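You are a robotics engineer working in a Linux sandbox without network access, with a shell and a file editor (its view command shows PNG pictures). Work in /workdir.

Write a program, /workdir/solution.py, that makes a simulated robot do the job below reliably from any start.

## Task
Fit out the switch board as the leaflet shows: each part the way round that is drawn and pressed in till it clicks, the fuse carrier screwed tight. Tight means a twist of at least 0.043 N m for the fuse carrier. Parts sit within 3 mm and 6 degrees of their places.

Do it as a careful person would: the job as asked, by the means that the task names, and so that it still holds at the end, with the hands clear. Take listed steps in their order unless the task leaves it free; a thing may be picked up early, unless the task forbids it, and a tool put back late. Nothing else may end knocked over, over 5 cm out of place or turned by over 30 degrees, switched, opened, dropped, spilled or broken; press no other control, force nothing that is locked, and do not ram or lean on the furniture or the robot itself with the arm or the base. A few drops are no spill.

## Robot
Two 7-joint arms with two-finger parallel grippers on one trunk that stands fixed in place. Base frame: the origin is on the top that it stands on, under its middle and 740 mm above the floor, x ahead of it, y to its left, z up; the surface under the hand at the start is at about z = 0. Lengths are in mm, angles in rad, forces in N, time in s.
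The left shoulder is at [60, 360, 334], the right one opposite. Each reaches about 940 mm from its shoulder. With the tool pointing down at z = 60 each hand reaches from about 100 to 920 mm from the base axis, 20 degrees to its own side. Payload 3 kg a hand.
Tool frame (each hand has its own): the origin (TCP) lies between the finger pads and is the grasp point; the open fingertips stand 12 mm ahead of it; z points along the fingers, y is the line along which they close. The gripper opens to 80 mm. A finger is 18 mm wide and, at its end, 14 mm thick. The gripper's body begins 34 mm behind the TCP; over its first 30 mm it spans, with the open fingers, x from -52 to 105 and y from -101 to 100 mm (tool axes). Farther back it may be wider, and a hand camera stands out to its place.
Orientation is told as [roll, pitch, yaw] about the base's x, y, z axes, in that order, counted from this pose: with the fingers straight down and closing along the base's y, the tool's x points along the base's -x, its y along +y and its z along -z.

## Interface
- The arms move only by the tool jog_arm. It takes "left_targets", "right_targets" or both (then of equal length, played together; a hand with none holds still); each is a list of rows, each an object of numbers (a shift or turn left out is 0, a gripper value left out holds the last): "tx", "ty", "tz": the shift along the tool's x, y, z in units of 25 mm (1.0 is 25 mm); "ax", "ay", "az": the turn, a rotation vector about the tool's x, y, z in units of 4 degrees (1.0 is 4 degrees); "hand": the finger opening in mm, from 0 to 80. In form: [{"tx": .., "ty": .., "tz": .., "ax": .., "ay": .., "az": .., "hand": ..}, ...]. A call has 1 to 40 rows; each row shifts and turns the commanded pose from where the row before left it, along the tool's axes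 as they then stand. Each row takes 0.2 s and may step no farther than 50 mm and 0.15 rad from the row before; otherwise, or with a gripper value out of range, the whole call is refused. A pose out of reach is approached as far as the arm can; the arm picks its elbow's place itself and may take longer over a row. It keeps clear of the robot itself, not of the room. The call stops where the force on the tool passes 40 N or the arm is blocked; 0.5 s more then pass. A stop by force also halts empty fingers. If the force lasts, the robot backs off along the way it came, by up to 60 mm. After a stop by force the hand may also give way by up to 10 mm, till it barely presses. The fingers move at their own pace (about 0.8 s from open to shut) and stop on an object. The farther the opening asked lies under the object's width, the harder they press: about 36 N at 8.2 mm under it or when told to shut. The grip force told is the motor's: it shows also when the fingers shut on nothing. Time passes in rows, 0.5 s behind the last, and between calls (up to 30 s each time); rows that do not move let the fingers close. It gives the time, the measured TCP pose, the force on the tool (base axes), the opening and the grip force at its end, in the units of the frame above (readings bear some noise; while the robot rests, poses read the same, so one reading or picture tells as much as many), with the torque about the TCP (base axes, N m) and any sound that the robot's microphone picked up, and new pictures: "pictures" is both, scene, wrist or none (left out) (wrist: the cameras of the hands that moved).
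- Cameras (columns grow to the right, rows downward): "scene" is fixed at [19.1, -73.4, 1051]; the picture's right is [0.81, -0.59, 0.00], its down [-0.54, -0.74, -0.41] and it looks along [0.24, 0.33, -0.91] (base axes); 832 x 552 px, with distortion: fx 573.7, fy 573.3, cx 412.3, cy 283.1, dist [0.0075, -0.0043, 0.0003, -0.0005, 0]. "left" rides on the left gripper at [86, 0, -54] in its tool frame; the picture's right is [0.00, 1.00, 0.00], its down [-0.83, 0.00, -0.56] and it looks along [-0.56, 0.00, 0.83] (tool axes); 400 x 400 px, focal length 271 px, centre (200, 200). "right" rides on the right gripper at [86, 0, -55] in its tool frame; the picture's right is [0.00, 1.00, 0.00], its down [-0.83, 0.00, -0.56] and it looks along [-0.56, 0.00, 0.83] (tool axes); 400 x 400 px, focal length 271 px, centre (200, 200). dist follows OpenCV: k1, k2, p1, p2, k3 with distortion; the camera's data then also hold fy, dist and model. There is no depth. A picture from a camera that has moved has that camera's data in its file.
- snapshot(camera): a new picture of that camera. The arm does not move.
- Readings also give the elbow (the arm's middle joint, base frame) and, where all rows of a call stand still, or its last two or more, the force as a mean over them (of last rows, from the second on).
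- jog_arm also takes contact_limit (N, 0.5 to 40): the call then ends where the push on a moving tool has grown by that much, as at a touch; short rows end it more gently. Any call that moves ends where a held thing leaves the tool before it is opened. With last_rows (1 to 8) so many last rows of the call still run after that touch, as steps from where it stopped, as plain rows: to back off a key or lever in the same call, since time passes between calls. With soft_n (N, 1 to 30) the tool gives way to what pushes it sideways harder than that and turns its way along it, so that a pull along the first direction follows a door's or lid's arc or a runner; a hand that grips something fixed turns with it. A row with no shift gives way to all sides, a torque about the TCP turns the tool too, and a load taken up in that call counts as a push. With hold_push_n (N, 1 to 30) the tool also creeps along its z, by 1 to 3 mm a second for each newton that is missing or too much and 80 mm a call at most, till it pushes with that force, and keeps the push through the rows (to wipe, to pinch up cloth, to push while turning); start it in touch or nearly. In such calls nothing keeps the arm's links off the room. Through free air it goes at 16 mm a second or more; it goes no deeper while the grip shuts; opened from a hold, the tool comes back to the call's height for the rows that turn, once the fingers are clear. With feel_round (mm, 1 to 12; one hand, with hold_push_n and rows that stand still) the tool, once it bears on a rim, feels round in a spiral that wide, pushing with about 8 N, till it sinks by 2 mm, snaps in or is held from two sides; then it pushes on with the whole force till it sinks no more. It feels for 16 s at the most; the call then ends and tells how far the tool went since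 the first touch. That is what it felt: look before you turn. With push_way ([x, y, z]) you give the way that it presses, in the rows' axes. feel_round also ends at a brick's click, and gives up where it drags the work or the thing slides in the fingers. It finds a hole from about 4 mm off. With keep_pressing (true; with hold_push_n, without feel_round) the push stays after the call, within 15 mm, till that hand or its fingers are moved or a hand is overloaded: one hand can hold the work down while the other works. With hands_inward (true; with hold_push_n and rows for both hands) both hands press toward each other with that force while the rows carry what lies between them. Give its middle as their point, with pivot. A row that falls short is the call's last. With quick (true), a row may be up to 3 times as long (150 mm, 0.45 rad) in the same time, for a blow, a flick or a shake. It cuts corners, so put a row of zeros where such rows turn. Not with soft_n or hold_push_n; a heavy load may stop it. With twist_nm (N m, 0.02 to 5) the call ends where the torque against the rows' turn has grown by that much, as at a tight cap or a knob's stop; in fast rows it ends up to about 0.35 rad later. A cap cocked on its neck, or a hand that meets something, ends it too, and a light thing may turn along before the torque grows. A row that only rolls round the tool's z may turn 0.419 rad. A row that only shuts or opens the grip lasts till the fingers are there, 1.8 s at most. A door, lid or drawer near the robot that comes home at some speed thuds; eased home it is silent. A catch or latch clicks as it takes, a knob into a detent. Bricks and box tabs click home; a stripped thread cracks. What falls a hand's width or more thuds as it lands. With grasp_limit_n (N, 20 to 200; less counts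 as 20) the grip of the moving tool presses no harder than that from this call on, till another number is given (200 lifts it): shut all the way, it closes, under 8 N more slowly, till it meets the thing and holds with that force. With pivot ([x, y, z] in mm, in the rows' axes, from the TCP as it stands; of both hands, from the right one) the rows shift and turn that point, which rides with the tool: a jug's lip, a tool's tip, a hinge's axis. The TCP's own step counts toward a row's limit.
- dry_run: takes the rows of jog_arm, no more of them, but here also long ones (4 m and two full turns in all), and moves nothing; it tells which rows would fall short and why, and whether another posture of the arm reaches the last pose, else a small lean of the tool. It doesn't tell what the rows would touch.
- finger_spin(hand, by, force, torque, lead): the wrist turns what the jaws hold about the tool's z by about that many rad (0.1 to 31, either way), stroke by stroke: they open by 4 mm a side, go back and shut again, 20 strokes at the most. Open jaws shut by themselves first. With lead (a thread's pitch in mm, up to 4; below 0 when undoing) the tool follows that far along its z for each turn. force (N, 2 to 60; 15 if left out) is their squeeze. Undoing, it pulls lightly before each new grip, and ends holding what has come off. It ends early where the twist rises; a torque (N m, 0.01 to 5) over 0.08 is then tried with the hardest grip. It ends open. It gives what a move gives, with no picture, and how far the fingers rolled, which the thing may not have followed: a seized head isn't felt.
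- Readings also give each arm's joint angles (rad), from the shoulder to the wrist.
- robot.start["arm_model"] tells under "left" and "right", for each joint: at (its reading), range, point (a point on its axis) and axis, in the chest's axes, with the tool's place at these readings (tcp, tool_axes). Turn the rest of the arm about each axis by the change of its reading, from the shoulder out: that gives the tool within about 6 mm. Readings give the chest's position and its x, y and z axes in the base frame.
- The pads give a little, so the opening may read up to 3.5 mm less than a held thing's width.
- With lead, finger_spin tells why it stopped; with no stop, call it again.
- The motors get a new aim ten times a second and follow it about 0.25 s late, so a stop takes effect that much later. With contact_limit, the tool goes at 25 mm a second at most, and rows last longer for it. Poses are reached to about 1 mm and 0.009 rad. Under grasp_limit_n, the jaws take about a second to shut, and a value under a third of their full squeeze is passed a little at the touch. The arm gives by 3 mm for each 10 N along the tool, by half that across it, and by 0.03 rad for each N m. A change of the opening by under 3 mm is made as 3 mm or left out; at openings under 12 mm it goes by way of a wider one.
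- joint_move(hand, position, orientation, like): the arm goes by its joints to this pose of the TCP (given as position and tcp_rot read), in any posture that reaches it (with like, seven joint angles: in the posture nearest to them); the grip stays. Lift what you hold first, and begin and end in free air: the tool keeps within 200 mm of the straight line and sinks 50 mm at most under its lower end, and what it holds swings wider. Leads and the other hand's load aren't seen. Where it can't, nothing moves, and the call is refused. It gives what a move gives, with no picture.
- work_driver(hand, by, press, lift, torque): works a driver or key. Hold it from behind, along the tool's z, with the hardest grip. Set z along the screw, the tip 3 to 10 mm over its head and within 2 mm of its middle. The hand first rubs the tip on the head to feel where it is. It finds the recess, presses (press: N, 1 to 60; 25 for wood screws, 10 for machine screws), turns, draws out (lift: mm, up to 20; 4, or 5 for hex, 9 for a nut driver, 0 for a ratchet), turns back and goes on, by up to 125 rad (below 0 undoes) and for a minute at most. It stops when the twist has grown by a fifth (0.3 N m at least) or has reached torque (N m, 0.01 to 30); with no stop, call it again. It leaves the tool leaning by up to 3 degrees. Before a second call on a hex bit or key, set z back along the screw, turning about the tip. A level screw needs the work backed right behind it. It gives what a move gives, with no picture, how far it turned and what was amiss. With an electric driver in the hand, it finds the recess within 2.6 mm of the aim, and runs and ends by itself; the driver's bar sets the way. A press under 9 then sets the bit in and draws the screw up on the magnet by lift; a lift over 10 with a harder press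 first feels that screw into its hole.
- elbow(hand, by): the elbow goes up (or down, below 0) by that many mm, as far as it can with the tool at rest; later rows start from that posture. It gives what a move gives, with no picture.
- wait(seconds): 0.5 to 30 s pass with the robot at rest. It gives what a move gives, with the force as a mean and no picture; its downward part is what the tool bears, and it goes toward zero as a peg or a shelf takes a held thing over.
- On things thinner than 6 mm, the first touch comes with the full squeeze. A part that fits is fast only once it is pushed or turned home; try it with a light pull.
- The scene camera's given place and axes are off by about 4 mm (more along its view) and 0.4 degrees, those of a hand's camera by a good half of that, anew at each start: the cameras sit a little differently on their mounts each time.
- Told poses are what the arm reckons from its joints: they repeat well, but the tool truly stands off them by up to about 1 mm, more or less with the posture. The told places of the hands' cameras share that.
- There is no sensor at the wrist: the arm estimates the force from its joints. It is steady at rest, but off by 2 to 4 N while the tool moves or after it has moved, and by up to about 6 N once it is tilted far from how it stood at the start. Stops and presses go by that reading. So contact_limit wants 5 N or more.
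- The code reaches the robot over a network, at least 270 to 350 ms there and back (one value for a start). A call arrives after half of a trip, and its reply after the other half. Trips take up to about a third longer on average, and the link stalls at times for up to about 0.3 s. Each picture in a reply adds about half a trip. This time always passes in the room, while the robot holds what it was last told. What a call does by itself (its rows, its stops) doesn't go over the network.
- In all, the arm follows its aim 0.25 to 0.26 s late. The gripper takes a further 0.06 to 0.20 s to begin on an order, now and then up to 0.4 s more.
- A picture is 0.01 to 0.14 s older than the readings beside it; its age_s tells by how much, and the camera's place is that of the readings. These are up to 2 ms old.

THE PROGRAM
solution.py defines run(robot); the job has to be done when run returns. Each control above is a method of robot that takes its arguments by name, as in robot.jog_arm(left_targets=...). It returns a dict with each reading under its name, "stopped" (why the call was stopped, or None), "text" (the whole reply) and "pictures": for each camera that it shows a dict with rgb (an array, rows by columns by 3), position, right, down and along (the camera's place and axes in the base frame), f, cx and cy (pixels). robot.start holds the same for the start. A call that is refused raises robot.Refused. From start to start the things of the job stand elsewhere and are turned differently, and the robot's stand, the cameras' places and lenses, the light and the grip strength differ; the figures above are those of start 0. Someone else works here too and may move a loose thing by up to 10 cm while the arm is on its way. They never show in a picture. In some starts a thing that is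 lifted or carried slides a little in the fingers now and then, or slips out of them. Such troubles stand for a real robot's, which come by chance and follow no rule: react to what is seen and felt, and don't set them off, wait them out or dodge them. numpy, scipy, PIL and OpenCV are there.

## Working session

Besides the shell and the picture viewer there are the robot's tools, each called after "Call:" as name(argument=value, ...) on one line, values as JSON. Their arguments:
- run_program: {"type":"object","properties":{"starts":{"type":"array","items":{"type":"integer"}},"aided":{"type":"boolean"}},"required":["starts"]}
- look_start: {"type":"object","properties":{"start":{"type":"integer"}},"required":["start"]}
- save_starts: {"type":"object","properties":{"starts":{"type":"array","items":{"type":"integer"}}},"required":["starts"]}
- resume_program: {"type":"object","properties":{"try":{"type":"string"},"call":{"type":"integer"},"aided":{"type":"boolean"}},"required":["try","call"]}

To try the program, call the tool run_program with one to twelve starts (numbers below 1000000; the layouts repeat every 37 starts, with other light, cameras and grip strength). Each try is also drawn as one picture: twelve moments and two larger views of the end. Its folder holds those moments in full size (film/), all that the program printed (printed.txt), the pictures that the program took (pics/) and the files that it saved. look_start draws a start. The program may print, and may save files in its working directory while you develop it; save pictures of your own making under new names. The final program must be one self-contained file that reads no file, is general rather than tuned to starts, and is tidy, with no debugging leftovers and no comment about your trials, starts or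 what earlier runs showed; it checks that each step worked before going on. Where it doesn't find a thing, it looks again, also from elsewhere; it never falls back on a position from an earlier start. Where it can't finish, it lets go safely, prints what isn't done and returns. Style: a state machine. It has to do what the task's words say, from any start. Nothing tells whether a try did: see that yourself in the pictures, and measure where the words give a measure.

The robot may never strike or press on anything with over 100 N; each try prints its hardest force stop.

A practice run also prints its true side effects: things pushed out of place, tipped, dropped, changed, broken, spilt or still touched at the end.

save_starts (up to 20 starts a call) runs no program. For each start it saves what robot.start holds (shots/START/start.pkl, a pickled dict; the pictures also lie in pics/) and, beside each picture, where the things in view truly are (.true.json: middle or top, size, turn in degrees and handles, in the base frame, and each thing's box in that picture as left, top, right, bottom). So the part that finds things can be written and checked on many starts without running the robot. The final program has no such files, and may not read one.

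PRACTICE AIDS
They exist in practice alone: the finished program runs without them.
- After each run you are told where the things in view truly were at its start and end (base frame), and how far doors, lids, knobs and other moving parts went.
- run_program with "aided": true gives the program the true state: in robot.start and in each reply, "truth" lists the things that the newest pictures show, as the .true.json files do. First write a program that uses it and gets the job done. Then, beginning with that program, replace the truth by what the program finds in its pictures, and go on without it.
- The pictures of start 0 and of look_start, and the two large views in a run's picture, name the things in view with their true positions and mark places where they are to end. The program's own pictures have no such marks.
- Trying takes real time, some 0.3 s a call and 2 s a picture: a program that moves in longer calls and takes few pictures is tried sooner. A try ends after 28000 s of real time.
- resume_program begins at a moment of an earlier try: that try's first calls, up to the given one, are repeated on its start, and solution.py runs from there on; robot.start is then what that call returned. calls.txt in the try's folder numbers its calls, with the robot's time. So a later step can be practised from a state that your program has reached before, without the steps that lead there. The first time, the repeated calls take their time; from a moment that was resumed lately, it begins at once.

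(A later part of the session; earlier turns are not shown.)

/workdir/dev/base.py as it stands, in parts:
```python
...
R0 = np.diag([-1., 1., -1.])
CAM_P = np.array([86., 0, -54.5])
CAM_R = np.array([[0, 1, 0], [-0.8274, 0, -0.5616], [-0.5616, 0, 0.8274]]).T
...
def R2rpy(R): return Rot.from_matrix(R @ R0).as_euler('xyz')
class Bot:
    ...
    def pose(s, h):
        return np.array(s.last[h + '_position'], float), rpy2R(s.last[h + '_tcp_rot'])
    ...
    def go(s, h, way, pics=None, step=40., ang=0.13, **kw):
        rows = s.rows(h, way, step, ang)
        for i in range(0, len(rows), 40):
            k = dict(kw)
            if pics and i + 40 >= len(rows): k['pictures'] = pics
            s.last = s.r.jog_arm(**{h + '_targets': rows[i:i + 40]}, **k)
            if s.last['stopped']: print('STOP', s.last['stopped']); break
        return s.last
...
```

View /workdir/tmp/a.png

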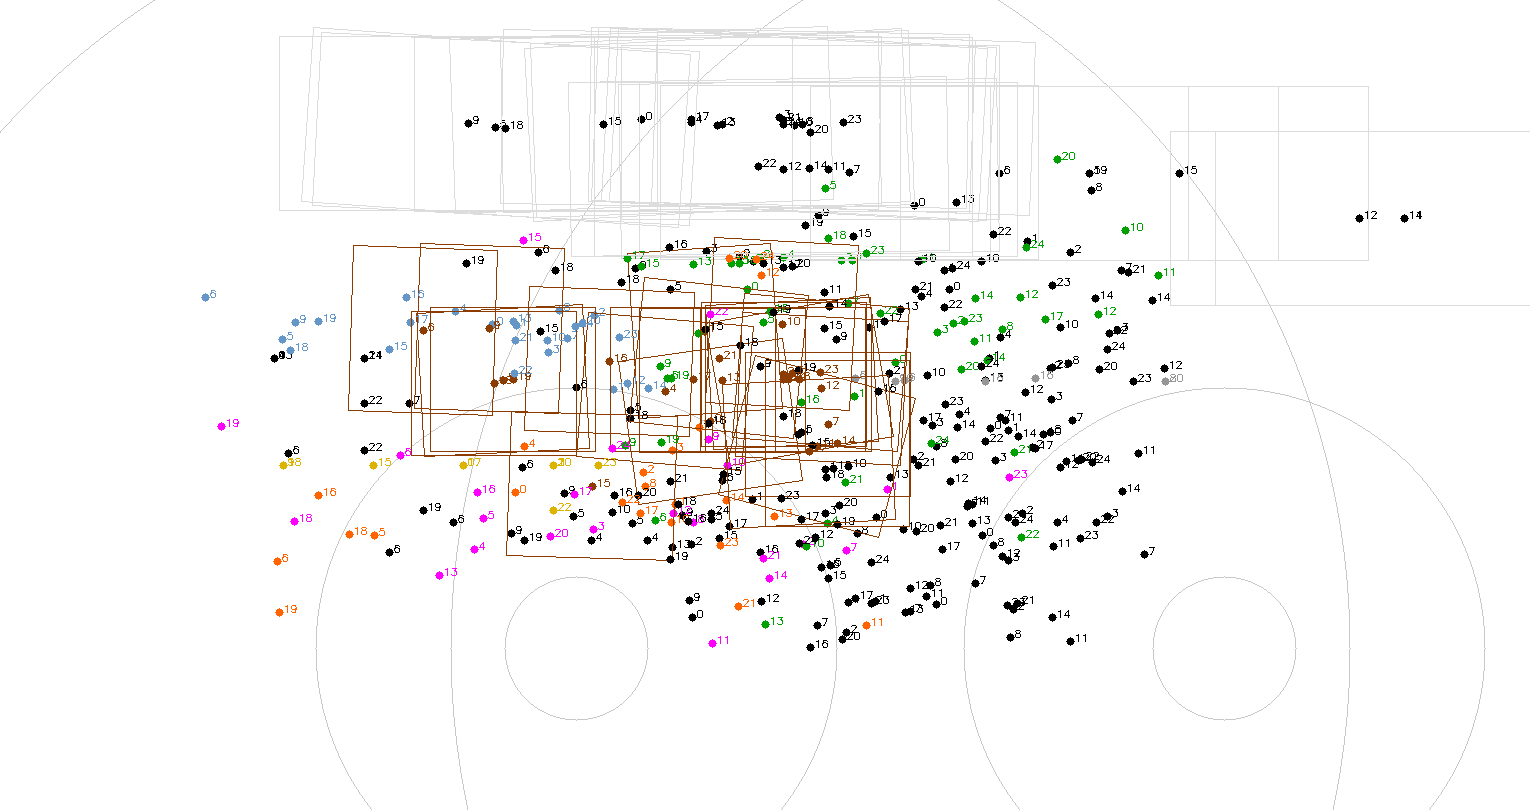

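```bash
cd /workdir; cat >> dev/base.py <<'E'
BASE = {'left': np.array([60., 360]), 'right': np.array([60., -360])}
def Rz(a): return Rot.from_rotvec([0, 0, a]).as_matrix()
def down(yaw, tilt=0.): return Rz(np.radians(yaw)) @ R0 @ Rot.from_rotvec([0, np.radians(tilt), 0]).as_matrix()
def cyl(h, p, R):
    d = p[:2] - BASE[h]; az = np.arctan2(d[1], d[0])
    M = Rz(-az) @ R @ R0
    q = Rot.from_matrix(M).as_quat(); tw = 2 * np.arctan2(q[2], q[3])
    mid = -0.785 if h == 'left' else 0.785
    tw = (tw - mid + np.pi) % (2 * np.pi) - np.pi + mid
    sw = Rot.from_matrix(M @ Rz(-tw)).as_rotvec()
    return np.array([az, np.linalg.norm(d), p[2], tw, sw[0], sw[1]])
def uncyl(h, c):
    return np.r_[BASE[h] + c[1] * np.array([np.cos(c[0]), np.sin(c[0])]), c[2]], Rz(c[0]) @ Rot.from_rotvec([c[4], c[5], 0]).as_matrix() @ Rz(c[3]) @ R0
def travel(s, h, p, R, g=None, zs=None, pics=None, **kw):
    p0, Ra = s.pose(h); p = np.array(p, float); way = []
    a = cyl(h, p0, Ra); b = cyl(h, p, R)
    if zs:
        if a[2] < zs: a[2] = zs; way.append((*uncyl(h, a), g))
        b[2] = max(b[2], zs)
    n = int(np.ceil(max(abs(a - b) / [0.06, 35, 35, 0.12, 0.12, 0.12]))) or 1
    way += [(*uncyl(h, a + (b - a) * (i + 1) / n), g) for i in range(n)]
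    way.append((p, R, g))
    r = s.go(h, way, pics, step=48, ang=0.148, **kw)
    for k in r:
        if 'reach' in k: print('SHORT', r[k])
    if pics: s.log.append(r)
    return r
Bot.travel = travel
def brief(r, h):
    std = ('text', 'pictures', 'truth', 'chest position', 'chest axes')
    o = 'right' if h == 'left' else 'left'
    return {k.replace(h + '_', ''): v for k, v in r.items() if k not in std and not k.startswith(o) and 'allow a turn' not in k and 'elbow' not in k}
E
cat > dev/t3.py <<'E'
def run(robot):
    b = Bot(robot)
    b.travel('left', [300, 650, 400], down(30))
    T = {}
    for t in robot.start['truth']: T.setdefault(t['name'], t)
    for n in ('white switch', 'fan regulator', 'socket module', 'red switch', 'pilot lamp', 'fuse holder', 'charging port', 'fuse carrier', 'regulator knob'):
        t = T[n]; c = t['centre']
        az = np.degrees(np.arctan2(c[1] + 360, c[0] - 60))
        for k, rel in enumerate((-90, 0, 90, 180)):
            yaw = az + rel + (t['yaw'] - az + 45) % 90 - 45 + 15
            if yaw - az > 195: yaw = az + 195
            if yaw - az < -105: yaw = az - 105
            R = down(yaw)
            p = np.array([c[0], c[1], 85 if n == 'fan regulator' else 70]) + R[:, 0] * -8
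            if n == 'fan regulator' or n == 'red switch': p[2] = 100
            r = b.travel('right', p, R, zs=120 if k == 0 else None, pics='wrist')
            r['name'] = n
            print(n, rel, np.round(r['right_position'] - p, 1), r['right_joint angles'], r['stopped'])
    pickle.dump(b.log, open('log.pkl', 'wb'))
E
cat dev/base.py dev/t3.py > solution.py
```

```text
(no output)
```

Call:
run_program(starts=[1], aided=true)

```text
start 1: the program ran to its end; ended at 162 s after 39 calls; force stops 0; side effects: none; picture: runs/006_start1/film.png
truly, at the start (base frame, mm): wooden back box middle [412.0, 217.0, 25.0], turned -176.0 degrees; grid plate middle [418.0, 426.0, 8.0], turned 10.0 degrees; white switch middle [258.0, 83.0, 11.0], turned -169.0 degrees; white switch middle [302.0, -121.0, 11.0], turned -42.0 degrees; white switch middle [382.0, -99.0, 11.0], turned -52.0 degrees; white switch middle [512.0, -142.0, 11.0], turned -65.0 degrees; fan regulator middle [491.0, 53.0, 22.0], turned -25.0 degrees; socket module middle [339.0, 51.0, 16.0], turned 179.0 degrees; red switch middle [480.0, -49.0, 11.0], turned 13.0 degrees; pilot lamp middle [416.0, 34.0, 11.0], turned -29.0 degrees; fuse holder middle [225.0, 164.0, 11.0], turned 148.0 degrees; charging port middle [112.0, 27.0, 11.0], turned 116.0 degrees; fuse carrier middle [219.0, 250.0, 8.0], turned -103.0 degrees; regulator knob middle [236.0, 14.0, 8.0], turned -20.0 degrees; drive middle [382.0, 595.0, 58.0], turned -180.0 degrees; leaflet middle [642.0, 130.0, 133.0], turned -90.0 degrees
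truly, at the end (base frame, mm): wooden back box middle [412.0, 217.0, 25.0], turned -176.0 degrees; grid plate middle [418.0, 426.0, 8.0], turned 10.0 degrees; white switch middle [258.0, 83.0, 11.0], turned -169.0 degrees; white switch middle [302.0, -121.0, 11.0], turned -42.0 degrees; white switch middle [382.0, -99.0, 11.0], turned -52.0 degrees; white switch middle [512.0, -142.0, 11.0], turned -65.0 degrees; fan regulator middle [491.0, 53.0, 22.0], turned -25.0 degrees; socket module middle [339.0, 51.0, 16.0], turned 179.0 degrees; red switch middle [480.0, -49.0, 11.0], turned 13.0 degrees; pilot lamp middle [416.0, 34.0, 11.0], turned -29.0 degrees; fuse holder middle [225.0, 164.0, 11.0], turned 148.0 degrees; charging port middle [112.0, 27.0, 11.0], turned 116.0 degrees; fuse carrier middle [219.0, 250.0, 8.0], turned -103.0 degrees; regulator knob middle [236.0, 14.0, 8.0], turned -20.0 degrees; key cap middle [304.0, -294.0, 7.0], turned 158.0 degrees; key cap middle [356.0, -295.0, 7.0], turned -113.0 degrees
0.543, 0.41] None
red switch 90 [-0.6 -0.4 -0.6] [-0.178, 0.482, 0.787, 2.286, -0.641, 0.592, -0.956] None
red switch 180 [ 0.6 -0.5 -0.3] [-0.452, 0.649, 1.044, 2.278, -0.897, 0.726, -2.389] None
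pilot lamp -90 [ 0.3  1.2 -0.3] [0.428, 0.464, 0.363, 2.251, -0.36, 0.475, 1.326] None
pilot lamp 0 [0.4 0.3 0.4] [0.138, 0.562, 0.658, 2.213, -0.656, 0.567, -0.03] None
pilot lamp 90 [-0.3 -0.3  0.1] [-0.113, 0.688, 0.906, 2.227, -0.93, 0.672, -1.428] None
pilot lamp 180 [ 0.  -0.2  0. ] [-0.283, 0.84, 1.066, 2.218, -1.119, 0.806, -2.681] None
fuse holder -90 [-0.6 -0.9 -0.2] [0.812, 0.503, 0.41, 2.197, -0.403, 0.518, 1.824] None
fuse holder 0 [ 0.2  0.2 -0.1] [0.531, 0.628, 0.705, 2.138, -0.71, 0.625, 0.471] None
fuse holder 90 [ 0.3 -0.2  0. ] [0.323, 0.763, 0.932, 2.142, -0.967, 0.744, -0.934] None
fuse holder 180 [ 0.2 -0.3  0. ] [0.148, 0.927, 1.101, 2.15, -1.162, 0.88, -2.429] None
charging port -90 [-0.1 -0.  -0.2] [0.517, 0.278, 0.768, 2.686, -0.663, 0.318, 1.183] None
SHORT row 9 (row 9: the arm would meet the robot's body; short by 1.0 mm and 0.122 rad)
charging port 0 [ 4.1  0.3 -0.2] [0.363, 0.346, 0.909, 2.665, -0.833, 0.372, 0.389] None
SHORT row 1 (row 1: the arm would meet the robot's body; short by 1.0 mm and 0.122 rad)
charging port 90 [ 5.  11.5 -0.2] [0.363, 0.346, 0.909, 2.665, -0.833, 0.372, 0.391] None
SHORT row 1 (row 1: the arm would meet the robot's body; short by 1.0 mm and 0.122 rad)
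charging port 180 [-2.1 14.2 -0.2] [0.363, 0.346, 0.909, 2.665, -0.833, 0.372, 0.391] None
fuse carrier -90 [ 0.   0.4 -1.4] [0.806, 0.728, 0.524, 1.852, -0.527, 0.712, 1.59] None
SHORT row 5 (row 5: the arm would meet the robot's body; short by 1.0 mm and 0.105 rad)
fuse carrier 0 [ 5.6 -5.  -1. ] [0.745, 0.759, 0.599, 1.843, -0.611, 0.733, 1.148] None
SHORT row 1 (row 1: the arm would meet the robot's body; short by 1.0 mm and 0.122 rad)
fuse carrier 90 [13.2  3.4 -0.9] [0.745, 0.759, 0.599, 1.843, -0.611, 0.733, 1.15] None
SHORT row 1 (row 1: the arm would meet the robot's body; short by 0.0 mm and 0.122 rad)
fuse carrier 180 [ 5.1 11.1 -0.9] [0.745, 0.759, 0.599, 1.843, -0.611, 0.733, 1.15] None
regulator knob -90 [-1.  -0.4  0.3] [0.452, 0.264, 0.564, 2.644, -0.48, 0.304, 1.55] None
regulator knob 0 [ 0.4 -0.6  0. ] [0.154, 0.372, 0.84, 2.595, -0.777, 0.401, 0.213] None
regulator knob 90 [-0.2  0.4  0.8] [-0.127, 0.539, 1.089, 2.588, -1.072, 0.545, -1.154] None
regulator knob 180 [-0.4 -0.2 -0.5] [-0.29, 0.721, 1.208, 2.58, -1.25, 0.71, -2.564] None
```

```bash
cd /workdir; python3 -c "
import pickle,cv2,numpy as np
L=pickle.load(open('runs/006_start1/log.pkl','rb'))
def crop(r):
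    p=r['pictures']['right']; t=[t for t in r['truth'] if t['name']==r['name']]
    t=min(t,key=lambda t:np.linalg.norm(np.array(t['centre'][:2])-r['right_position'][:2]))
    d=np.array(t['centre'])-p['position']; z=d@p['along']; u=int(200+271*(d@p['right'])/z); v=int(200+271*(d@p['down'])/z)
    s=int(271*40/z) if r['name'] not in ('fuse carrier','regulator knob') else int(271*26/z)
    return np.clip(cv2.resize(p['rgb'][v-s:v+s,u-s:u+s][::-1,::-1,::-1],(266,266),interpolation=cv2.INTER_CUBIC)*1.5,0,255).astype(np.uint8)
ims=[crop(r) for r in L]
cv2.imwrite('tmp/a.png',np.vstack([np.hstack(ims[i:i+6]) for i in range(0,36,6)]))
"
```

```text
(no output)
```

View /workdir/tmp/a.png

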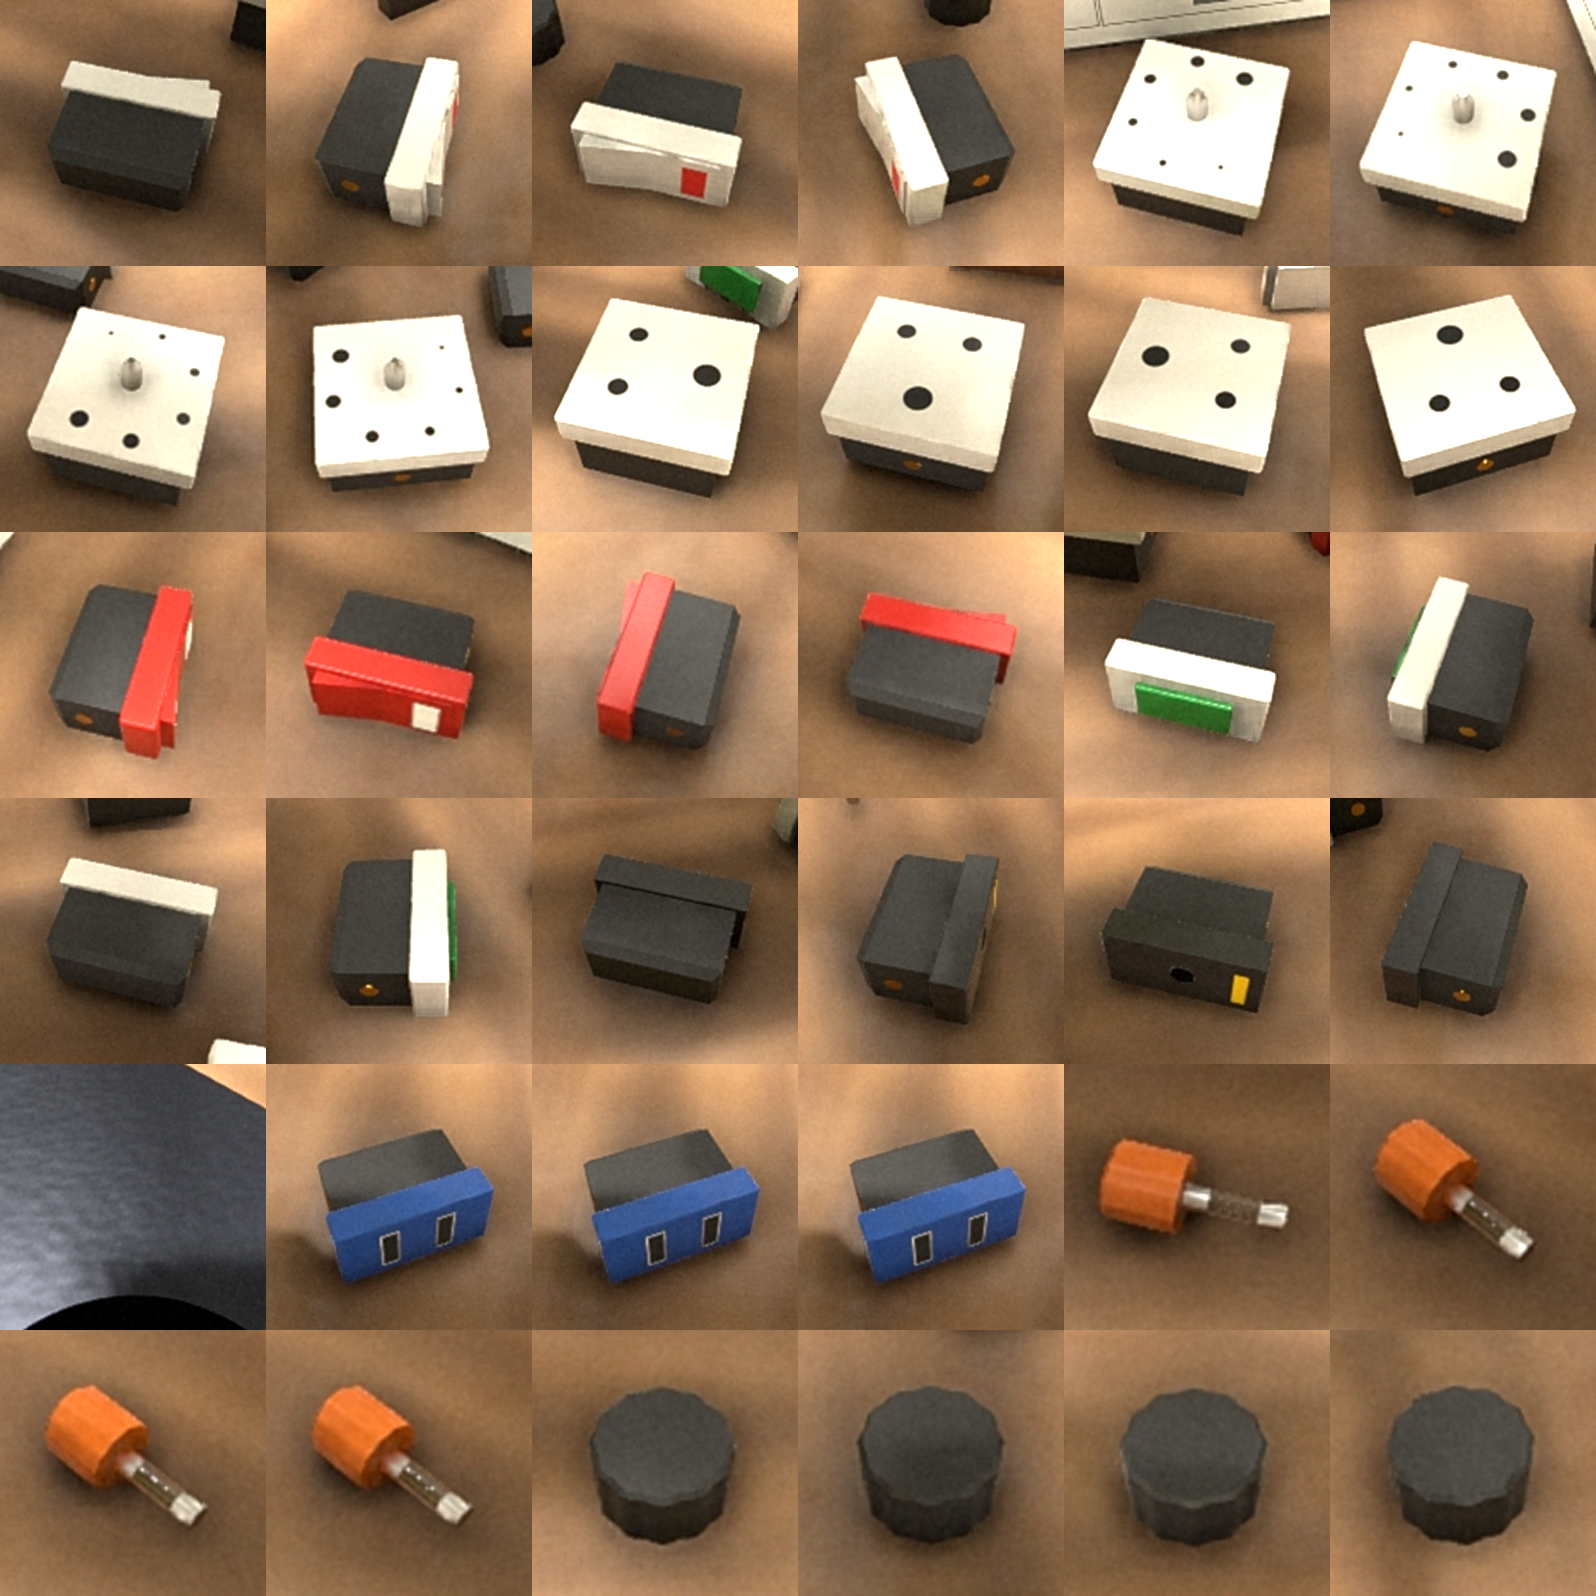

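```bash
cd /workdir
cat > dev/kin.py <<'E'
def frame(R, p):
    T = np.eye(4); T[:3, :3] = R; T[:3, 3] = p; return T
class Kin:
    def __init__(s, m, chest):
        s.at = np.array(m['at']); s.lo, s.hi = np.array(m['range']).T
        s.axis = np.array(m['axis']); s.axis /= np.linalg.norm(s.axis, axis=1)[:, None]
        s.point = np.array(m['point']) + chest
        s.tool = frame(Rot.from_matrix(np.array(m['tool_axes']).T).as_matrix(), np.array(m['tcp']) + chest)
        s.K = np.array([np.cross(np.eye(3), a) for a in s.axis])
    def fk(s, q):
        d = np.atleast_2d(q) - s.at; n = len(d)
        J = np.tile(np.eye(4), (n, 7, 1, 1))
        J[..., :3, :3] += np.sin(d)[..., None, None] * s.K + (1 - np.cos(d))[..., None, None] * (s.K @ s.K)
        J[..., :3, 3] = s.point - np.einsum('njab,jb->nja', J[..., :3, :3], s.point)
        for j in range(1, 7): J[:, j] = J[:, j - 1] @ J[:, j]
        return J, J[:, 6] @ s.tool
    def ik(s, T, q, n=40, pull=0.3, margin=0.06):
        q = np.array(q, float).reshape(-1, 7); seed = q.copy(); T = np.array(T).reshape(-1, 4, 4)
        for it in range(n):
            L, F = s.fk(q)
            e = np.c_[(T[:, :3, 3] - F[:, :3, 3]) / 300, Rot.from_matrix(T[:, :3, :3] @ F[:, :3, :3].transpose(0, 2, 1)).as_rotvec()]
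            a = np.einsum('njab,jb->nja', L[..., :3, :3], s.axis); p = np.einsum('njab,jb->nja', L[..., :3, :3], s.point) + L[..., :3, 3]
            J = np.concatenate([np.cross(a, F[:, None, :3, 3] - p) / 300, a], 2).transpose(0, 2, 1)
            z = (seed - q) * pull * (it < n - 8) * [0, 0, 1, 0, 1, 0, 0]
            w = np.ones_like(q)
            for _ in range(2):
                Jw = J * w[:, None]
                dq = z * w + np.einsum('nij,ni->nj', Jw, np.linalg.solve(Jw @ J.transpose(0, 2, 1) + 1e-4 * np.eye(6), (e - np.einsum('nij,nj->ni', Jw, z))[..., None])[..., 0])
                w = np.where(((q >= s.hi - margin) & (dq > 0)) | ((q <= s.lo + margin) & (dq < 0)), 0, w)
            q = np.clip(q + dq / np.maximum(1, abs(dq).max(1, keepdims=True) / 0.4), s.lo + margin, s.hi - margin)
        return q, np.linalg.norm(e, axis=1)
def seed(k, h, T, sw=0.):
    c = cyl(h, T[:3, 3], T[:3, :3]); sg = -1 if h == 'left' else 1
    return np.array([sg * c[0] - 0.8 * sw, 0.2, sw, 2.2, -0.7 * sw, 0.7, -sg * c[3]])
def jm(s, h, p, R, sw=0., q0=None):
    if not hasattr(s, 'k'): s.k = {a: Kin(s.r.start['arm_model'][a], np.array([0, 0, 334.])) for a in BASE}
    T = frame(R, p); q, e = s.k[h].ik(T, seed(s.k[h], h, T, sw) if q0 is None else q0)
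    t0 = s.last['clock']
    try: s.last = s.r.joint_move(hand=h, position=[float(v) for v in p], orientation=[float(v) for v in R2rpy(R)], like=[float(v) for v in q[0]])
    except s.r.Refused as ex: print('REFUSED', h, p, ex); return None
    if s.verbose: print('jm', h, np.round(p), 'e', np.round(e, 3), 'q', np.round(q[0], 2), 'dq', np.round(s.last[h + '_joint angles'] - q[0], 2), 'dp', np.round(s.last[h + '_position'] - np.array(p), 1), 'dt', round(s.last['clock'] - t0, 1), s.last['stopped'])
    return s.last
Bot.jm = jm; Bot.verbose = True
def snap(s, h):
    r = s.r.snapshot(camera=h); s.log.append(r); return r
Bot.snap = snap
def camR(along, dn):
    along = np.array(along, float); along /= np.linalg.norm(along)
    dn = np.array(dn, float); dn -= along * (dn @ along); dn /= np.linalg.norm(dn)
    return Rot.from_matrix(np.array([np.cross(dn, along), dn, along]).T @ CAM_R.T).as_matrix()
E
cat > dev/t4.py <<'E'
def run(robot):
    b = Bot(robot); np.set_printoptions(suppress=True, linewidth=200)
    b.jm('left', [249, 630, 450], down(55))
    print(brief(b.last, 'left'))
    b.jm('right', [420, -100, 330], down(35))
    for cam, al in (([60, -250, 520], [0, 1, -0.55]), ([380, 0, 330], [-1, 0, -0.5]), ([330, -200, 260], [-1, 0.8, -0.45]), ([420, 250, 300], [-1, 0.35, -0.5])):
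        R = camR(al, [0, 0, 1]); b.jm('right', np.array(cam) - R @ CAM_P, R); r = b.snap('right')
    print(list(r), r['text'])
    b.jm('right', [249, -630, 450], down(-55))
    b.jm('left', [400, 360, 300], down(0))
    for p, sw in (([400, 360, 130], 0), ([340, 360, 130], 0), ([310, 360, 130], 0), ([310, 360, 130], 1.), ([280, 360, 130], 1.3), ([400, 360, 130], 0)):
        b.jm('left', p, down(0), sw)
        print(robot.dry_run(left_targets=[dict(tz=2.4)])['text'])
    b.jm('left', [400, 360, 130], down(-170))
    b.jm('left', [400, 360, 130], down(100))
    b.jm('left', [400, 0, 130], down(-90))
    pickle.dump(b.log, open('log.pkl', 'wb'))
E
cat dev/base.py dev/kin.py dev/t4.py > solution.py
```

```text
(no output)
```

Call:
run_program(starts=[1])

```text
start 1: the program ran to its end; ended at 58 s after 27 calls; force stops 0; side effects: none; picture: runs/007_start1/film.png
truly, at the start (base frame, mm): wooden back box middle [412.0, 217.0, 25.0], turned -176.0 degrees; grid plate middle [418.0, 426.0, 8.0], turned 10.0 degrees; white switch middle [258.0, 83.0, 11.0], turned -169.0 degrees; white switch middle [302.0, -121.0, 11.0], turned -42.0 degrees; white switch middle [382.0, -99.0, 11.0], turned -52.0 degrees; white switch middle [512.0, -142.0, 11.0], turned -65.0 degrees; fan regulator middle [491.0, 53.0, 22.0], turned -25.0 degrees; socket module middle [339.0, 51.0, 16.0], turned 179.0 degrees; red switch middle [480.0, -49.0, 11.0], turned 13.0 degrees; pilot lamp middle [416.0, 34.0, 11.0], turned -29.0 degrees; fuse holder middle [225.0, 164.0, 11.0], turned 148.0 degrees; charging port middle [112.0, 27.0, 11.0], turned 116.0 degrees; fuse carrier middle [219.0, 250.0, 8.0], turned -103.0 degrees; regulator knob middle [236.0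, 14.0, 8.0], turned -20.0 degrees; drive middle [382.0, 595.0, 58.0], turned -180.0 degrees; leaflet middle [642.0, 130.0, 133.0], turned -90.0 degrees
truly, at the end (base frame, mm): wooden back box middle [412.0, 217.0, 25.0], turned -176.0 degrees; grid plate middle [418.0, 426.0, 8.0], turned 10.0 degrees; white switch middle [258.0, 83.0, 11.0], turned -169.0 degrees; white switch middle [302.0, -121.0, 11.0], turned -42.0 degrees; white switch middle [382.0, -99.0, 11.0], turned -52.0 degrees; white switch middle [512.0, -142.0, 11.0], turned -65.0 degrees; fuse holder middle [225.0, 164.0, 11.0], turned 148.0 degrees; charging port middle [112.0, 27.0, 11.0], turned 116.0 degrees; fuse carrier middle [219.0, 250.0, 8.0], turned -103.0 degrees; regulator knob middle [236.0, 14.0, 8.0], turned -20.0 degrees; leaflet middle [642.0, 130.0, 133.0], turned -90.0 degrees; key cap middle [356.0, -295.0, 7.0], turned -113.0 degrees; key cap middle [304.0, -294.0, 7.0], turned 158.0 degrees; key cap middle [249.0, -296.0, 7.0], turned -78.0 degrees; key cap middle [360.0, -350.0, 7.0], turned 166.0 degrees; key cap middle [302.0, -348.0, 7.0], turned -170.0 degrees
.  0. -0. -0.  0.] dp [-0.4  0.1  0.3] dt 2.1 None
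REFUSED right [  60.         -148.62724385  510.52295879] it found no way there; nothing moved
jm right [278.   0. 325.] e [0.] q [ 0.91 -0.17 -0.05  2.27  0.38  1.4  -2.41] dq [ 0.04 -0.   -0.04 -0.   -0.    0.    0.  ] dp [-0.3  0.   0.1] dt 5.2 None
jm right [ 251. -137.  267.] e [0.] q [ 0.8  -0.63 -0.27  2.86  0.49  1.15 -2.14] dq [ 0.    0.   -0.01 -0.   -0.    0.    0.  ] dp [-0.  -0.   0.2] dt 2.5 None
jm right [324. 284. 297.] e [0.] q [ 0.88  0.56  0.23  1.41  0.42  1.29 -1.87] dq [-0.03  0.    0.04  0.   -0.02 -0.01  0.02] dp [-0.1  0.5 -0.1] dt 4.0 None
['stopped', 'text', 'taken', 'pictures'] taken
jm right [ 249 -630  450] e [0.] q [-0.96 -0.73  0.    2.43 -0.    1.44 -0.  ] dq [ 0.    0.   -0.   -0.   -0.   -0.    0.01] dp [ 0.  -0.3  0.4] dt 4.6 None
jm left [400 360 300] e [0.] q [ 0.   -0.63  0.    2.75 -0.    1.02  0.  ] dq [-0.    0.    0.   -0.    0.    0.   -0.01] dp [-0.2  0.  -0.1] dt 2.6 None
jm left [400 360 130] e [0.] q [ 0.   -0.17  0.    2.92 -0.    0.4   0.  ] dq [-0.   -0.   -0.   -0.    0.01  0.   -0.01] dp [0.2 0.2 0.2] dt 2.0 None
every row is in reach
jm left [340 360 130] e [0.] q [-1.04 -1.12  1.45  2.98  1.37  1.15 -0.86] dq [ 0.01  0.08 -0.03  0.01 -0.03 -0.08  0.01] dp [0.4 0.1 0.5] dt 3.8 None
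every row is in reach
jm left [310 360 130] e [0.121] q [-1.13 -1.67  1.6   2.98  1.61  1.69 -1.04] dq [-0.26  2.05  0.03 -0.24  0.75 -2.26 -1.17] dp [-0.4  0.4 -0.4] dt 3.7 None
every row is in reach
jm left [310 360 130] e [0.112] q [-1.11 -1.27  1.5   2.98  1.44  1.3  -1.  ] dq [-0.28  1.65  0.12 -0.24  0.92 -1.88 -1.22] dp [-0.2  0.2 -0.4] dt 1.4 None
every row is in reach
jm left [280 360 130] e [0.285] q [-1.23 -1.18  1.52  2.98  1.47  1.22 -1.23] dq [-0.4   1.48  0.31 -0.17  1.05 -1.71 -1.14] dp [ 0.2  0.8 -0.4] dt 1.8 None
every row is in reach
jm left [400 360 130] e [0.] q [ 0.   -0.17  0.    2.92 -0.    0.4   0.  ] dq [-0.    0.    0.    0.    0.01 -0.   -0.01] dp [0.3 0.3 0. ] dt 4.9 None
every row is in reach
jm left [400 360 130] e [0.] q [ 0.   -0.17  0.    2.92 -0.    0.4  -2.97] dq [-0.01  0.    0.01  0.    0.01 -0.   -0.01] dp [-0.1  0.1 -0.2] dt 5.3 None
jm left [400 360 130] e [0.] q [-0.   -0.17  0.    2.92 -0.    0.4   1.75] dq [-0.03  0.    0.04  0.    0.01 -0.   -0.  ] dp [ 0.  -0.2 -0.1] dt 7.5 None
jm left [400   0 130] e [0.] q [ 0.81  0.2  -0.    2.42 -0.    0.53 -0.76] dq [-0.07 -0.    0.07 -0.   -0.03  0.    0.02] dp [-0.5 -0.2  0.2] dt 4.4 None
```

```bash
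cd /workdir; d=$(ls -d runs/* | tail -1); cut -c1-260 $d/printed.txt | head -24; python3 -c "
import pickle,cv2,numpy as np
L=pickle.load(open('$d/log.pkl','rb'))
cv2.imwrite('tmp/a.png',np.hstack([r['pictures']['right']['rgb'][::-1,::-1,::-1] for r in L]))
"
```

```text
jm left [249 630 450] e [0.] q [-0.96 -0.73 -0.    2.43  0.    1.44 -0.  ] dq [-0. -0.  0.  0. -0. -0. -0.] dp [-0.2  0.2  0. ] dt 2.1 None
{'stopped': None, 'clock': 2.1, 'position': [248.8, 630.2, 450.0], 'tcp_rot': [0.003, -0.001, 0.958], 'force': [-1.2, 0.1, -1.0], 'wrist_torque': [0.02, -0.08, 0.04], 'gripper_width': 80.1, 'gripper_force': 0.0, 'joint angles': [-0.963, -0.733, 0.003, 2.431, 0
jm right [ 420 -100  330] e [0.] q [ 0.63 -0.31  0.    2.41 -0.    1.04  0.01] dq [ 0. -0. -0.  0. -0. -0.  0.] dp [-0.4  0.1  0.3] dt 2.1 None
REFUSED right [  60.         -148.62724385  510.52295879] it found no way there; nothing moved
jm right [278.   0. 325.] e [0.] q [ 0.91 -0.17 -0.05  2.27  0.38  1.4  -2.41] dq [ 0.04 -0.   -0.04 -0.   -0.    0.    0.  ] dp [-0.3  0.   0.1] dt 5.2 None
jm right [ 251. -137.  267.] e [0.] q [ 0.8  -0.63 -0.27  2.86  0.49  1.15 -2.14] dq [ 0.    0.   -0.01 -0.   -0.    0.    0.  ] dp [-0.  -0.   0.2] dt 2.5 None
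jm right [324. 284. 297.] e [0.] q [ 0.88  0.56  0.23  1.41  0.42  1.29 -1.87] dq [-0.03  0.    0.04  0.   -0.02 -0.01  0.02] dp [-0.1  0.5 -0.1] dt 4.0 None
['stopped', 'text', 'taken', 'pictures'] taken
jm right [ 249 -630  450] e [0.] q [-0.96 -0.73  0.    2.43 -0.    1.44 -0.  ] dq [ 0.    0.   -0.   -0.   -0.   -0.    0.01] dp [ 0.  -0.3  0.4] dt 4.6 None
jm left [400 360 300] e [0.] q [ 0.   -0.63  0.    2.75 -0.    1.02  0.  ] dq [-0.    0.    0.   -0.    0.    0.   -0.01] dp [-0.2  0.  -0.1] dt 2.6 None
jm left [400 360 130] e [0.] q [ 0.   -0.17  0.    2.92 -0.    0.4   0.  ] dq [-0.   -0.   -0.   -0.    0.01  0.   -0.01] dp [0.2 0.2 0.2] dt 2.0 None
every row is in reach
jm left [340 360 130] e [0.] q [-1.04 -1.12  1.45  2.98  1.37  1.15 -0.86] dq [ 0.01  0.08 -0.03  0.01 -0.03 -0.08  0.01] dp [0.4 0.1 0.5] dt 3.8 None
every row is in reach
jm left [310 360 130] e [0.121] q [-1.13 -1.67  1.6   2.98  1.61  1.69 -1.04] dq [-0.26  2.05  0.03 -0.24  0.75 -2.26 -1.17] dp [-0.4  0.4 -0.4] dt 3.7 None
every row is in reach
jm left [310 360 130] e [0.112] q [-1.11 -1.27  1.5   2.98  1.44  1.3  -1.  ] dq [-0.28  1.65  0.12 -0.24  0.92 -1.88 -1.22] dp [-0.2  0.2 -0.4] dt 1.4 None
every row is in reach
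jm left [280 360 130] e [0.285] q [-1.23 -1.18  1.52  2.98  1.47  1.22 -1.23] dq [-0.4   1.48  0.31 -0.17  1.05 -1.71 -1.14] dp [ 0.2  0.8 -0.4] dt 1.8 None
every row is in reach
jm left [400 360 130] e [0.] q [ 0.   -0.17  0.    2.92 -0.    0.4   0.  ] dq [-0.    0.    0.    0.    0.01 -0.   -0.01] dp [0.3 0.3 0. ] dt 4.9 None
every row is in reach
jm left [400 360 130] e [0.] q [ 0.   -0.17  0.    2.92 -0.    0.4  -2.97] dq [-0.01  0.    0.01  0.    0.01 -0.   -0.01] dp [-0.1  0.1 -0.2] dt 5.3 None
jm left [400 360 130] e [0.] q [-0.   -0.17  0.    2.92 -0.    0.4   1.75] dq [-0.03  0.    0.04  0.    0.01 -0.   -0.  ] dp [ 0.  -0.2 -0.1] dt 7.5 None
```

View /workdir/tmp/a.png

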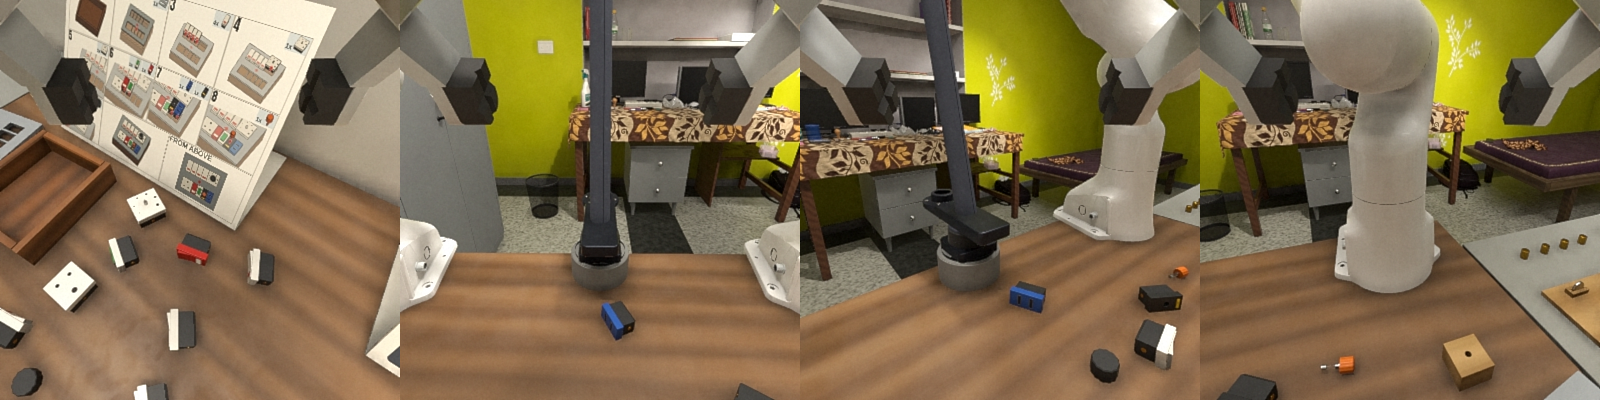

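```bash
cd /workdir
python3 - <<'E'
import pickle,numpy as np,cv2
L=pickle.load(open('runs/007_start1/log.pkl','rb'))
P=[r['pictures']['right'] for r in L]
def ray(i,u,v):
    p=P[i];u=399-(u-400*i);v=399-v
    d=p['along']+p['right']*(u-200)/271+p['down']*(v-200)/271
    return p['position'],d/np.linalg.norm(d)
def tri(*a):
    A=np.zeros((3,3));b=np.zeros(3)
    for r in a:
        o,d=ray(*r);M=np.eye(3)-np.outer(d,d);A+=M;b+=M@o
    return np.round(np.linalg.solve(A,b))
def pl(i,u,v,ax,c):
    o,d=ray(i,u,v);return np.round(o+d*(c-o[ax])/d[ax])
print('bracket front top',tri((1,600,246),(2,994,228)),'front low',tri((1,600,255),(2,994,240)), 'side',pl(1,582,246,2,105))
print('pole foot',tri((1,600,222),(2,962,208)),'pole top seen',pl(2,930,0,1,0),pl(2,915,0,1,0),pl(2,945,0,1,0),pl(1,587,0,0,0))
print('disc',pl(1,600,290,2,0),pl(1,573,275,2,0),pl(1,600,267,0,48))
print('base',pl(3,1390,292,2,0),pl(3,1335,275,2,0),pl(3,1440,258,2,0),pl(2,1052,222,2,0),pl(2,1125,240,2,0),pl(2,1095,238,2,0),pl(1,432,292,2,0),pl(1,415,303,2,0))
print('base radius', pl(3,1349,170,0,60),pl(3,1432,170,0,60),pl(3,1300,30,0,60),pl(3,1438,50,0,60))
E
```

```text
bracket front top [ 68.   2. 103.] front low [67.  2. 86.] side [ 72. -23. 105.]
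pole foot [ -6.   0. 105.] pole top seen [-71.  -0. 395.] [-120.    0.  407.] [-29.   0. 385.] [  0. -14. 396.]
disc [48.  2.  0.] [ 13. -45.   0.] [48.  2. 48.]
base [125. 341.   0.] [ 60. 268.   0.] [ 77. 449.   0.] [-49. 262.   0.] [104. 309.   0.] [ 61. 269.   0.] [  54. -270.    0.] [  77. -283.    0.]
base radius [ 60. 304. 175.] [ 60. 432. 161.] [ 60. 264. 340.] [ 60. 431. 324.]
```

```bash
cd /workdir
cat > dev/t5.py <<'E'
def run(robot):
    b = Bot(robot); np.set_printoptions(suppress=True, linewidth=200)
    def say(n, h): print(n, {k: v for k, v in brief(b.last, h).items() if 'joint' not in k})
    def grip(h, g, **kw): b.last = robot.jog_arm(**{h + '_targets': [dict(hand=g)]}, **kw); say('grip', h)
    b.jm('left', [300, 550, 400], down(40))
    t = [t for t in robot.start['truth'] if t['centre'][:2] == [382, -99]][0]
    R = down(t['yaw'] + 180); p = np.array(t['centre']) + R[:, 0] * 7.5; p[2] = 15
    b.jm('right', p + [0, 0, 70], R); grip('right', 62); b.snap('right')
    b.go('right', [(p, R, None)], step=15); say('down', 'right'); b.snap('right')
    grip('right', 0); b.snap('right')
    b.go('right', [(p + [0, 0, 110], R, None)]); b.snap('right')
    RA = down(90, -45); pA = np.array([420., -15, 140])
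    b.jm('right', pA, RA); b.snap('right')
    a = np.radians(4); f = RA @ [-np.cos(a), 0, -np.sin(a)]
    top = pA + RA @ [7.5 * -1, 0, 4] + f * 14
    RB = down(-90, -45 + 4); pB = top + f * 5.5
    print(RB[:, 2], f)
    b.jm('left', pB + f * 50, RB); grip('left', 64); b.snap('left')
    print(robot.dry_run(left_targets=[dict(tz=2.)])['text'])
    b.go('left', [(pB + f * 25, RB, None)], step=15); b.snap('left')
    b.go('left', [(pB, RB, None)], step=10); say('in', 'left'); b.snap('left'); b.snap('scene')
    grip('left', 0); say('both', 'right'); b.snap('left')
    grip('right', 62); say('A open', 'left')
    b.go('right', [(pA - RA[:, 2] * 50, RA, None)], step=20); say('away', 'right'); b.snap('left'); b.snap('right')
    b.jm('right', [300, -450, 350], down(-30))
    R = down(-50); p = np.array([382., -60, 37.5])
    b.jm('left', p + [0, 0, 70], R); b.snap('left')
    b.go('left', [(p + [0, 0, 8], R, None)], step=20); b.snap('left')
    b.go('left', [(p - [0, 0, 6], R, None)], step=3, contact_limit=5); say('touch', 'left')
    grip('left', 64); b.snap('left')
    b.go('left', [(p + [0, 0, 60], R, None)], step=20); b.snap('left')
    pickle.dump(b.log, open('log.pkl', 'wb'))
E
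cat dev/base.py dev/kin.py dev/t5.py > solution.py
```

```text
(no output)
```

Call:
run_program(starts=[1], aided=true)

```text
start 1: the program ran to its end; ended at 53 s after 37 calls; force stops 0; side effects: none; picture: runs/008_start1/film.png
truly, at the start (base frame, mm): wooden back box middle [412.0, 217.0, 25.0], turned -176.0 degrees; grid plate middle [418.0, 426.0, 8.0], turned 10.0 degrees; white switch middle [258.0, 83.0, 11.0], turned -169.0 degrees; white switch middle [302.0, -121.0, 11.0], turned -42.0 degrees; white switch middle [382.0, -99.0, 11.0], turned -52.0 degrees; white switch middle [512.0, -142.0, 11.0], turned -65.0 degrees; fan regulator middle [491.0, 53.0, 22.0], turned -25.0 degrees; socket module middle [339.0, 51.0, 16.0], turned 179.0 degrees; red switch middle [480.0, -49.0, 11.0], turned 13.0 degrees; pilot lamp middle [416.0, 34.0, 11.0], turned -29.0 degrees; fuse holder middle [225.0, 164.0, 11.0], turned 148.0 degrees; charging port middle [112.0, 27.0, 11.0], turned 116.0 degrees; fuse carrier middle [219.0, 250.0, 8.0], turned -103.0 degrees; regulator knob middle [236.0, 14.0, 8.0], turned -20.0 degrees; drive middle [382.0, 595.0, 58.0], turned -180.0 degrees; leaflet middle [642.0, 130.0, 133.0], turned -90.0 degrees
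truly, at the end (base frame, mm): wooden back box middle [412.0, 217.0, 25.0], turned -176.0 degrees; grid plate middle [418.0, 426.0, 8.0], turned 10.0 degrees; white switch middle [258.0, 83.0, 11.0], turned -169.0 degrees; white switch middle [302.0, -121.0, 11.0], turned -42.0 degrees; white switch middle [382.0, -59.0, 18.0], turned -50.0 degrees; white switch middle [512.0, -142.0, 11.0], turned -65.0 degrees; fan regulator middle [491.0, 53.0, 22.0], turned -25.0 degrees; socket module middle [339.0, 51.0, 16.0], turned 179.0 degrees; red switch middle [480.0, -49.0, 11.0], turned 13.0 degrees; pilot lamp middle [416.0, 34.0, 11.0], turned -29.0 degrees; fuse holder middle [225.0, 164.0, 11.0], turned 148.0 degrees; charging port middle [112.0, 27.0, 11.0], turned 116.0 degrees; regulator knob middle [236.0, 14.0, 8.0], turned -20.0 degrees; key cap middle [356.0, -295.0, 7.0], turned -113.0 degrees; key cap middle [304.0, -294.0, 7.0], turned 158.0 degrees; key cap middle [249.0, -296.0, 7.0], turned -78.0 degrees

grip {'stopped': None, 'clock': 31.0, 'position': [420.2, 5.8, 156.7], 'tcp_rot': [0.002, -0.721, -1.578], 'force': [-2.5, -0.3, 1.2], 'mean force': [-2.34, -0.31, 1.01], 'wrist_torque': [0.04, -0.27, 0.11], 'gripper_width': 45.1, 'gripper_force': 43.6}
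both {'stopped': None, 'clock': 31.0, 'position': [420.1, -15.0, 140.3], 'tcp_rot': [0.002, -0.783, 1.568], 'force': [-1.6, -1.1, 0.0], 'mean force': [-1.84, -0.99, 0.15], 'wrist_torque': [0.08, -0.21, -0.12], 'gripper_width': 39.2, 'gripper_force': 42.1}
grip {'stopped': None, 'clock': 32.9, 'position': [420.1, -15.0, 140.2], 'tcp_rot': [0.002, -0.783, 1.568], 'force': [-2.3, -0.9, 0.4], 'mean force': [-2.11, -0.91, 0.33], 'wrist_torque': [0.02, -0.21, -0.11], 'gripper_width': 62.2, 'gripper_force': 0.1}
A open {'stopped': None, 'clock': 32.9, 'position': [420.3, 5.8, 156.6], 'tcp_rot': [0.002, -0.721, -1.579], 'force': [-1.8, -0.6, 1.0], 'mean force': [-1.97, -0.49, 1.03], 'wrist_torque': [0.11, -0.28, 0.12], 'gripper_width': 45.1, 'gripper_force': 42.7}
away {'stopped': None, 'clock': 34.3, 'position': [420.1, -50.3, 174.9], 'tcp_rot': [0.002, -0.783, 1.568], 'force': [-2.5, 0.9, -0.3], 'wrist_torque': [-0.17, -0.16, -0.25], 'gripper_width': 62.2, 'gripper_force': 0.1}
jm right [ 300 -450  350] e [0.] q [-0.36 -1.01  0.    2.83 -0.    1.32  0.16] dq [ 0.  0. -0. -0. -0.  0.  0.] dp [-0.2 -0.6  0. ] dt 5.5 None
jm left [382. -60. 108.] e [0.] q [ 0.92  0.33 -0.    2.3  -0.    0.52  0.04] dq [-0.01 -0.    0.01  0.   -0.01 -0.01  0.01] dp [-0.2  0.2 -0.3] dt 4.1 None
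STOP stopped in row 5 (left hand): the force on the tool changed by as much as was asked; the commanded pose now lies on the row's line, as far along as the tool got
touch {'stopped': "stopped in row 5 (left hand): the force on the tool changed by as much as was asked; the commanded pose now lies on the row's line, as far along as the tool got", 'clock': 48.6, 'position': [382.3, -60.1, 36.8], 'tcp_rot': [0.002, 0.0, -0.872], 'force': [-1.8, 1.0, 1.1], 'wrist_torque': [-0.15, -0.06, 0.11], 'gripper_width': 45.1, 'gripper_force': 43.2, 'stopped in row 5 (left hand)': "the force on the tool changed by as much as was asked; the commanded pose now lies on the row's line, as far along as the tool got"}
grip {'stopped': None, 'clock': 50.1, 'position': [382.3, -60.1, 36.7], 'tcp_rot': [0.002, 0.0, -0.872], 'force': [-1.8, 0.7, 0.5], 'mean force': [-1.78, 0.77, 0.62], 'wrist_torque': [-0.16, -0.08, 0.11], 'gripper_width': 64.1, 'gripper_force': 0.1}
```

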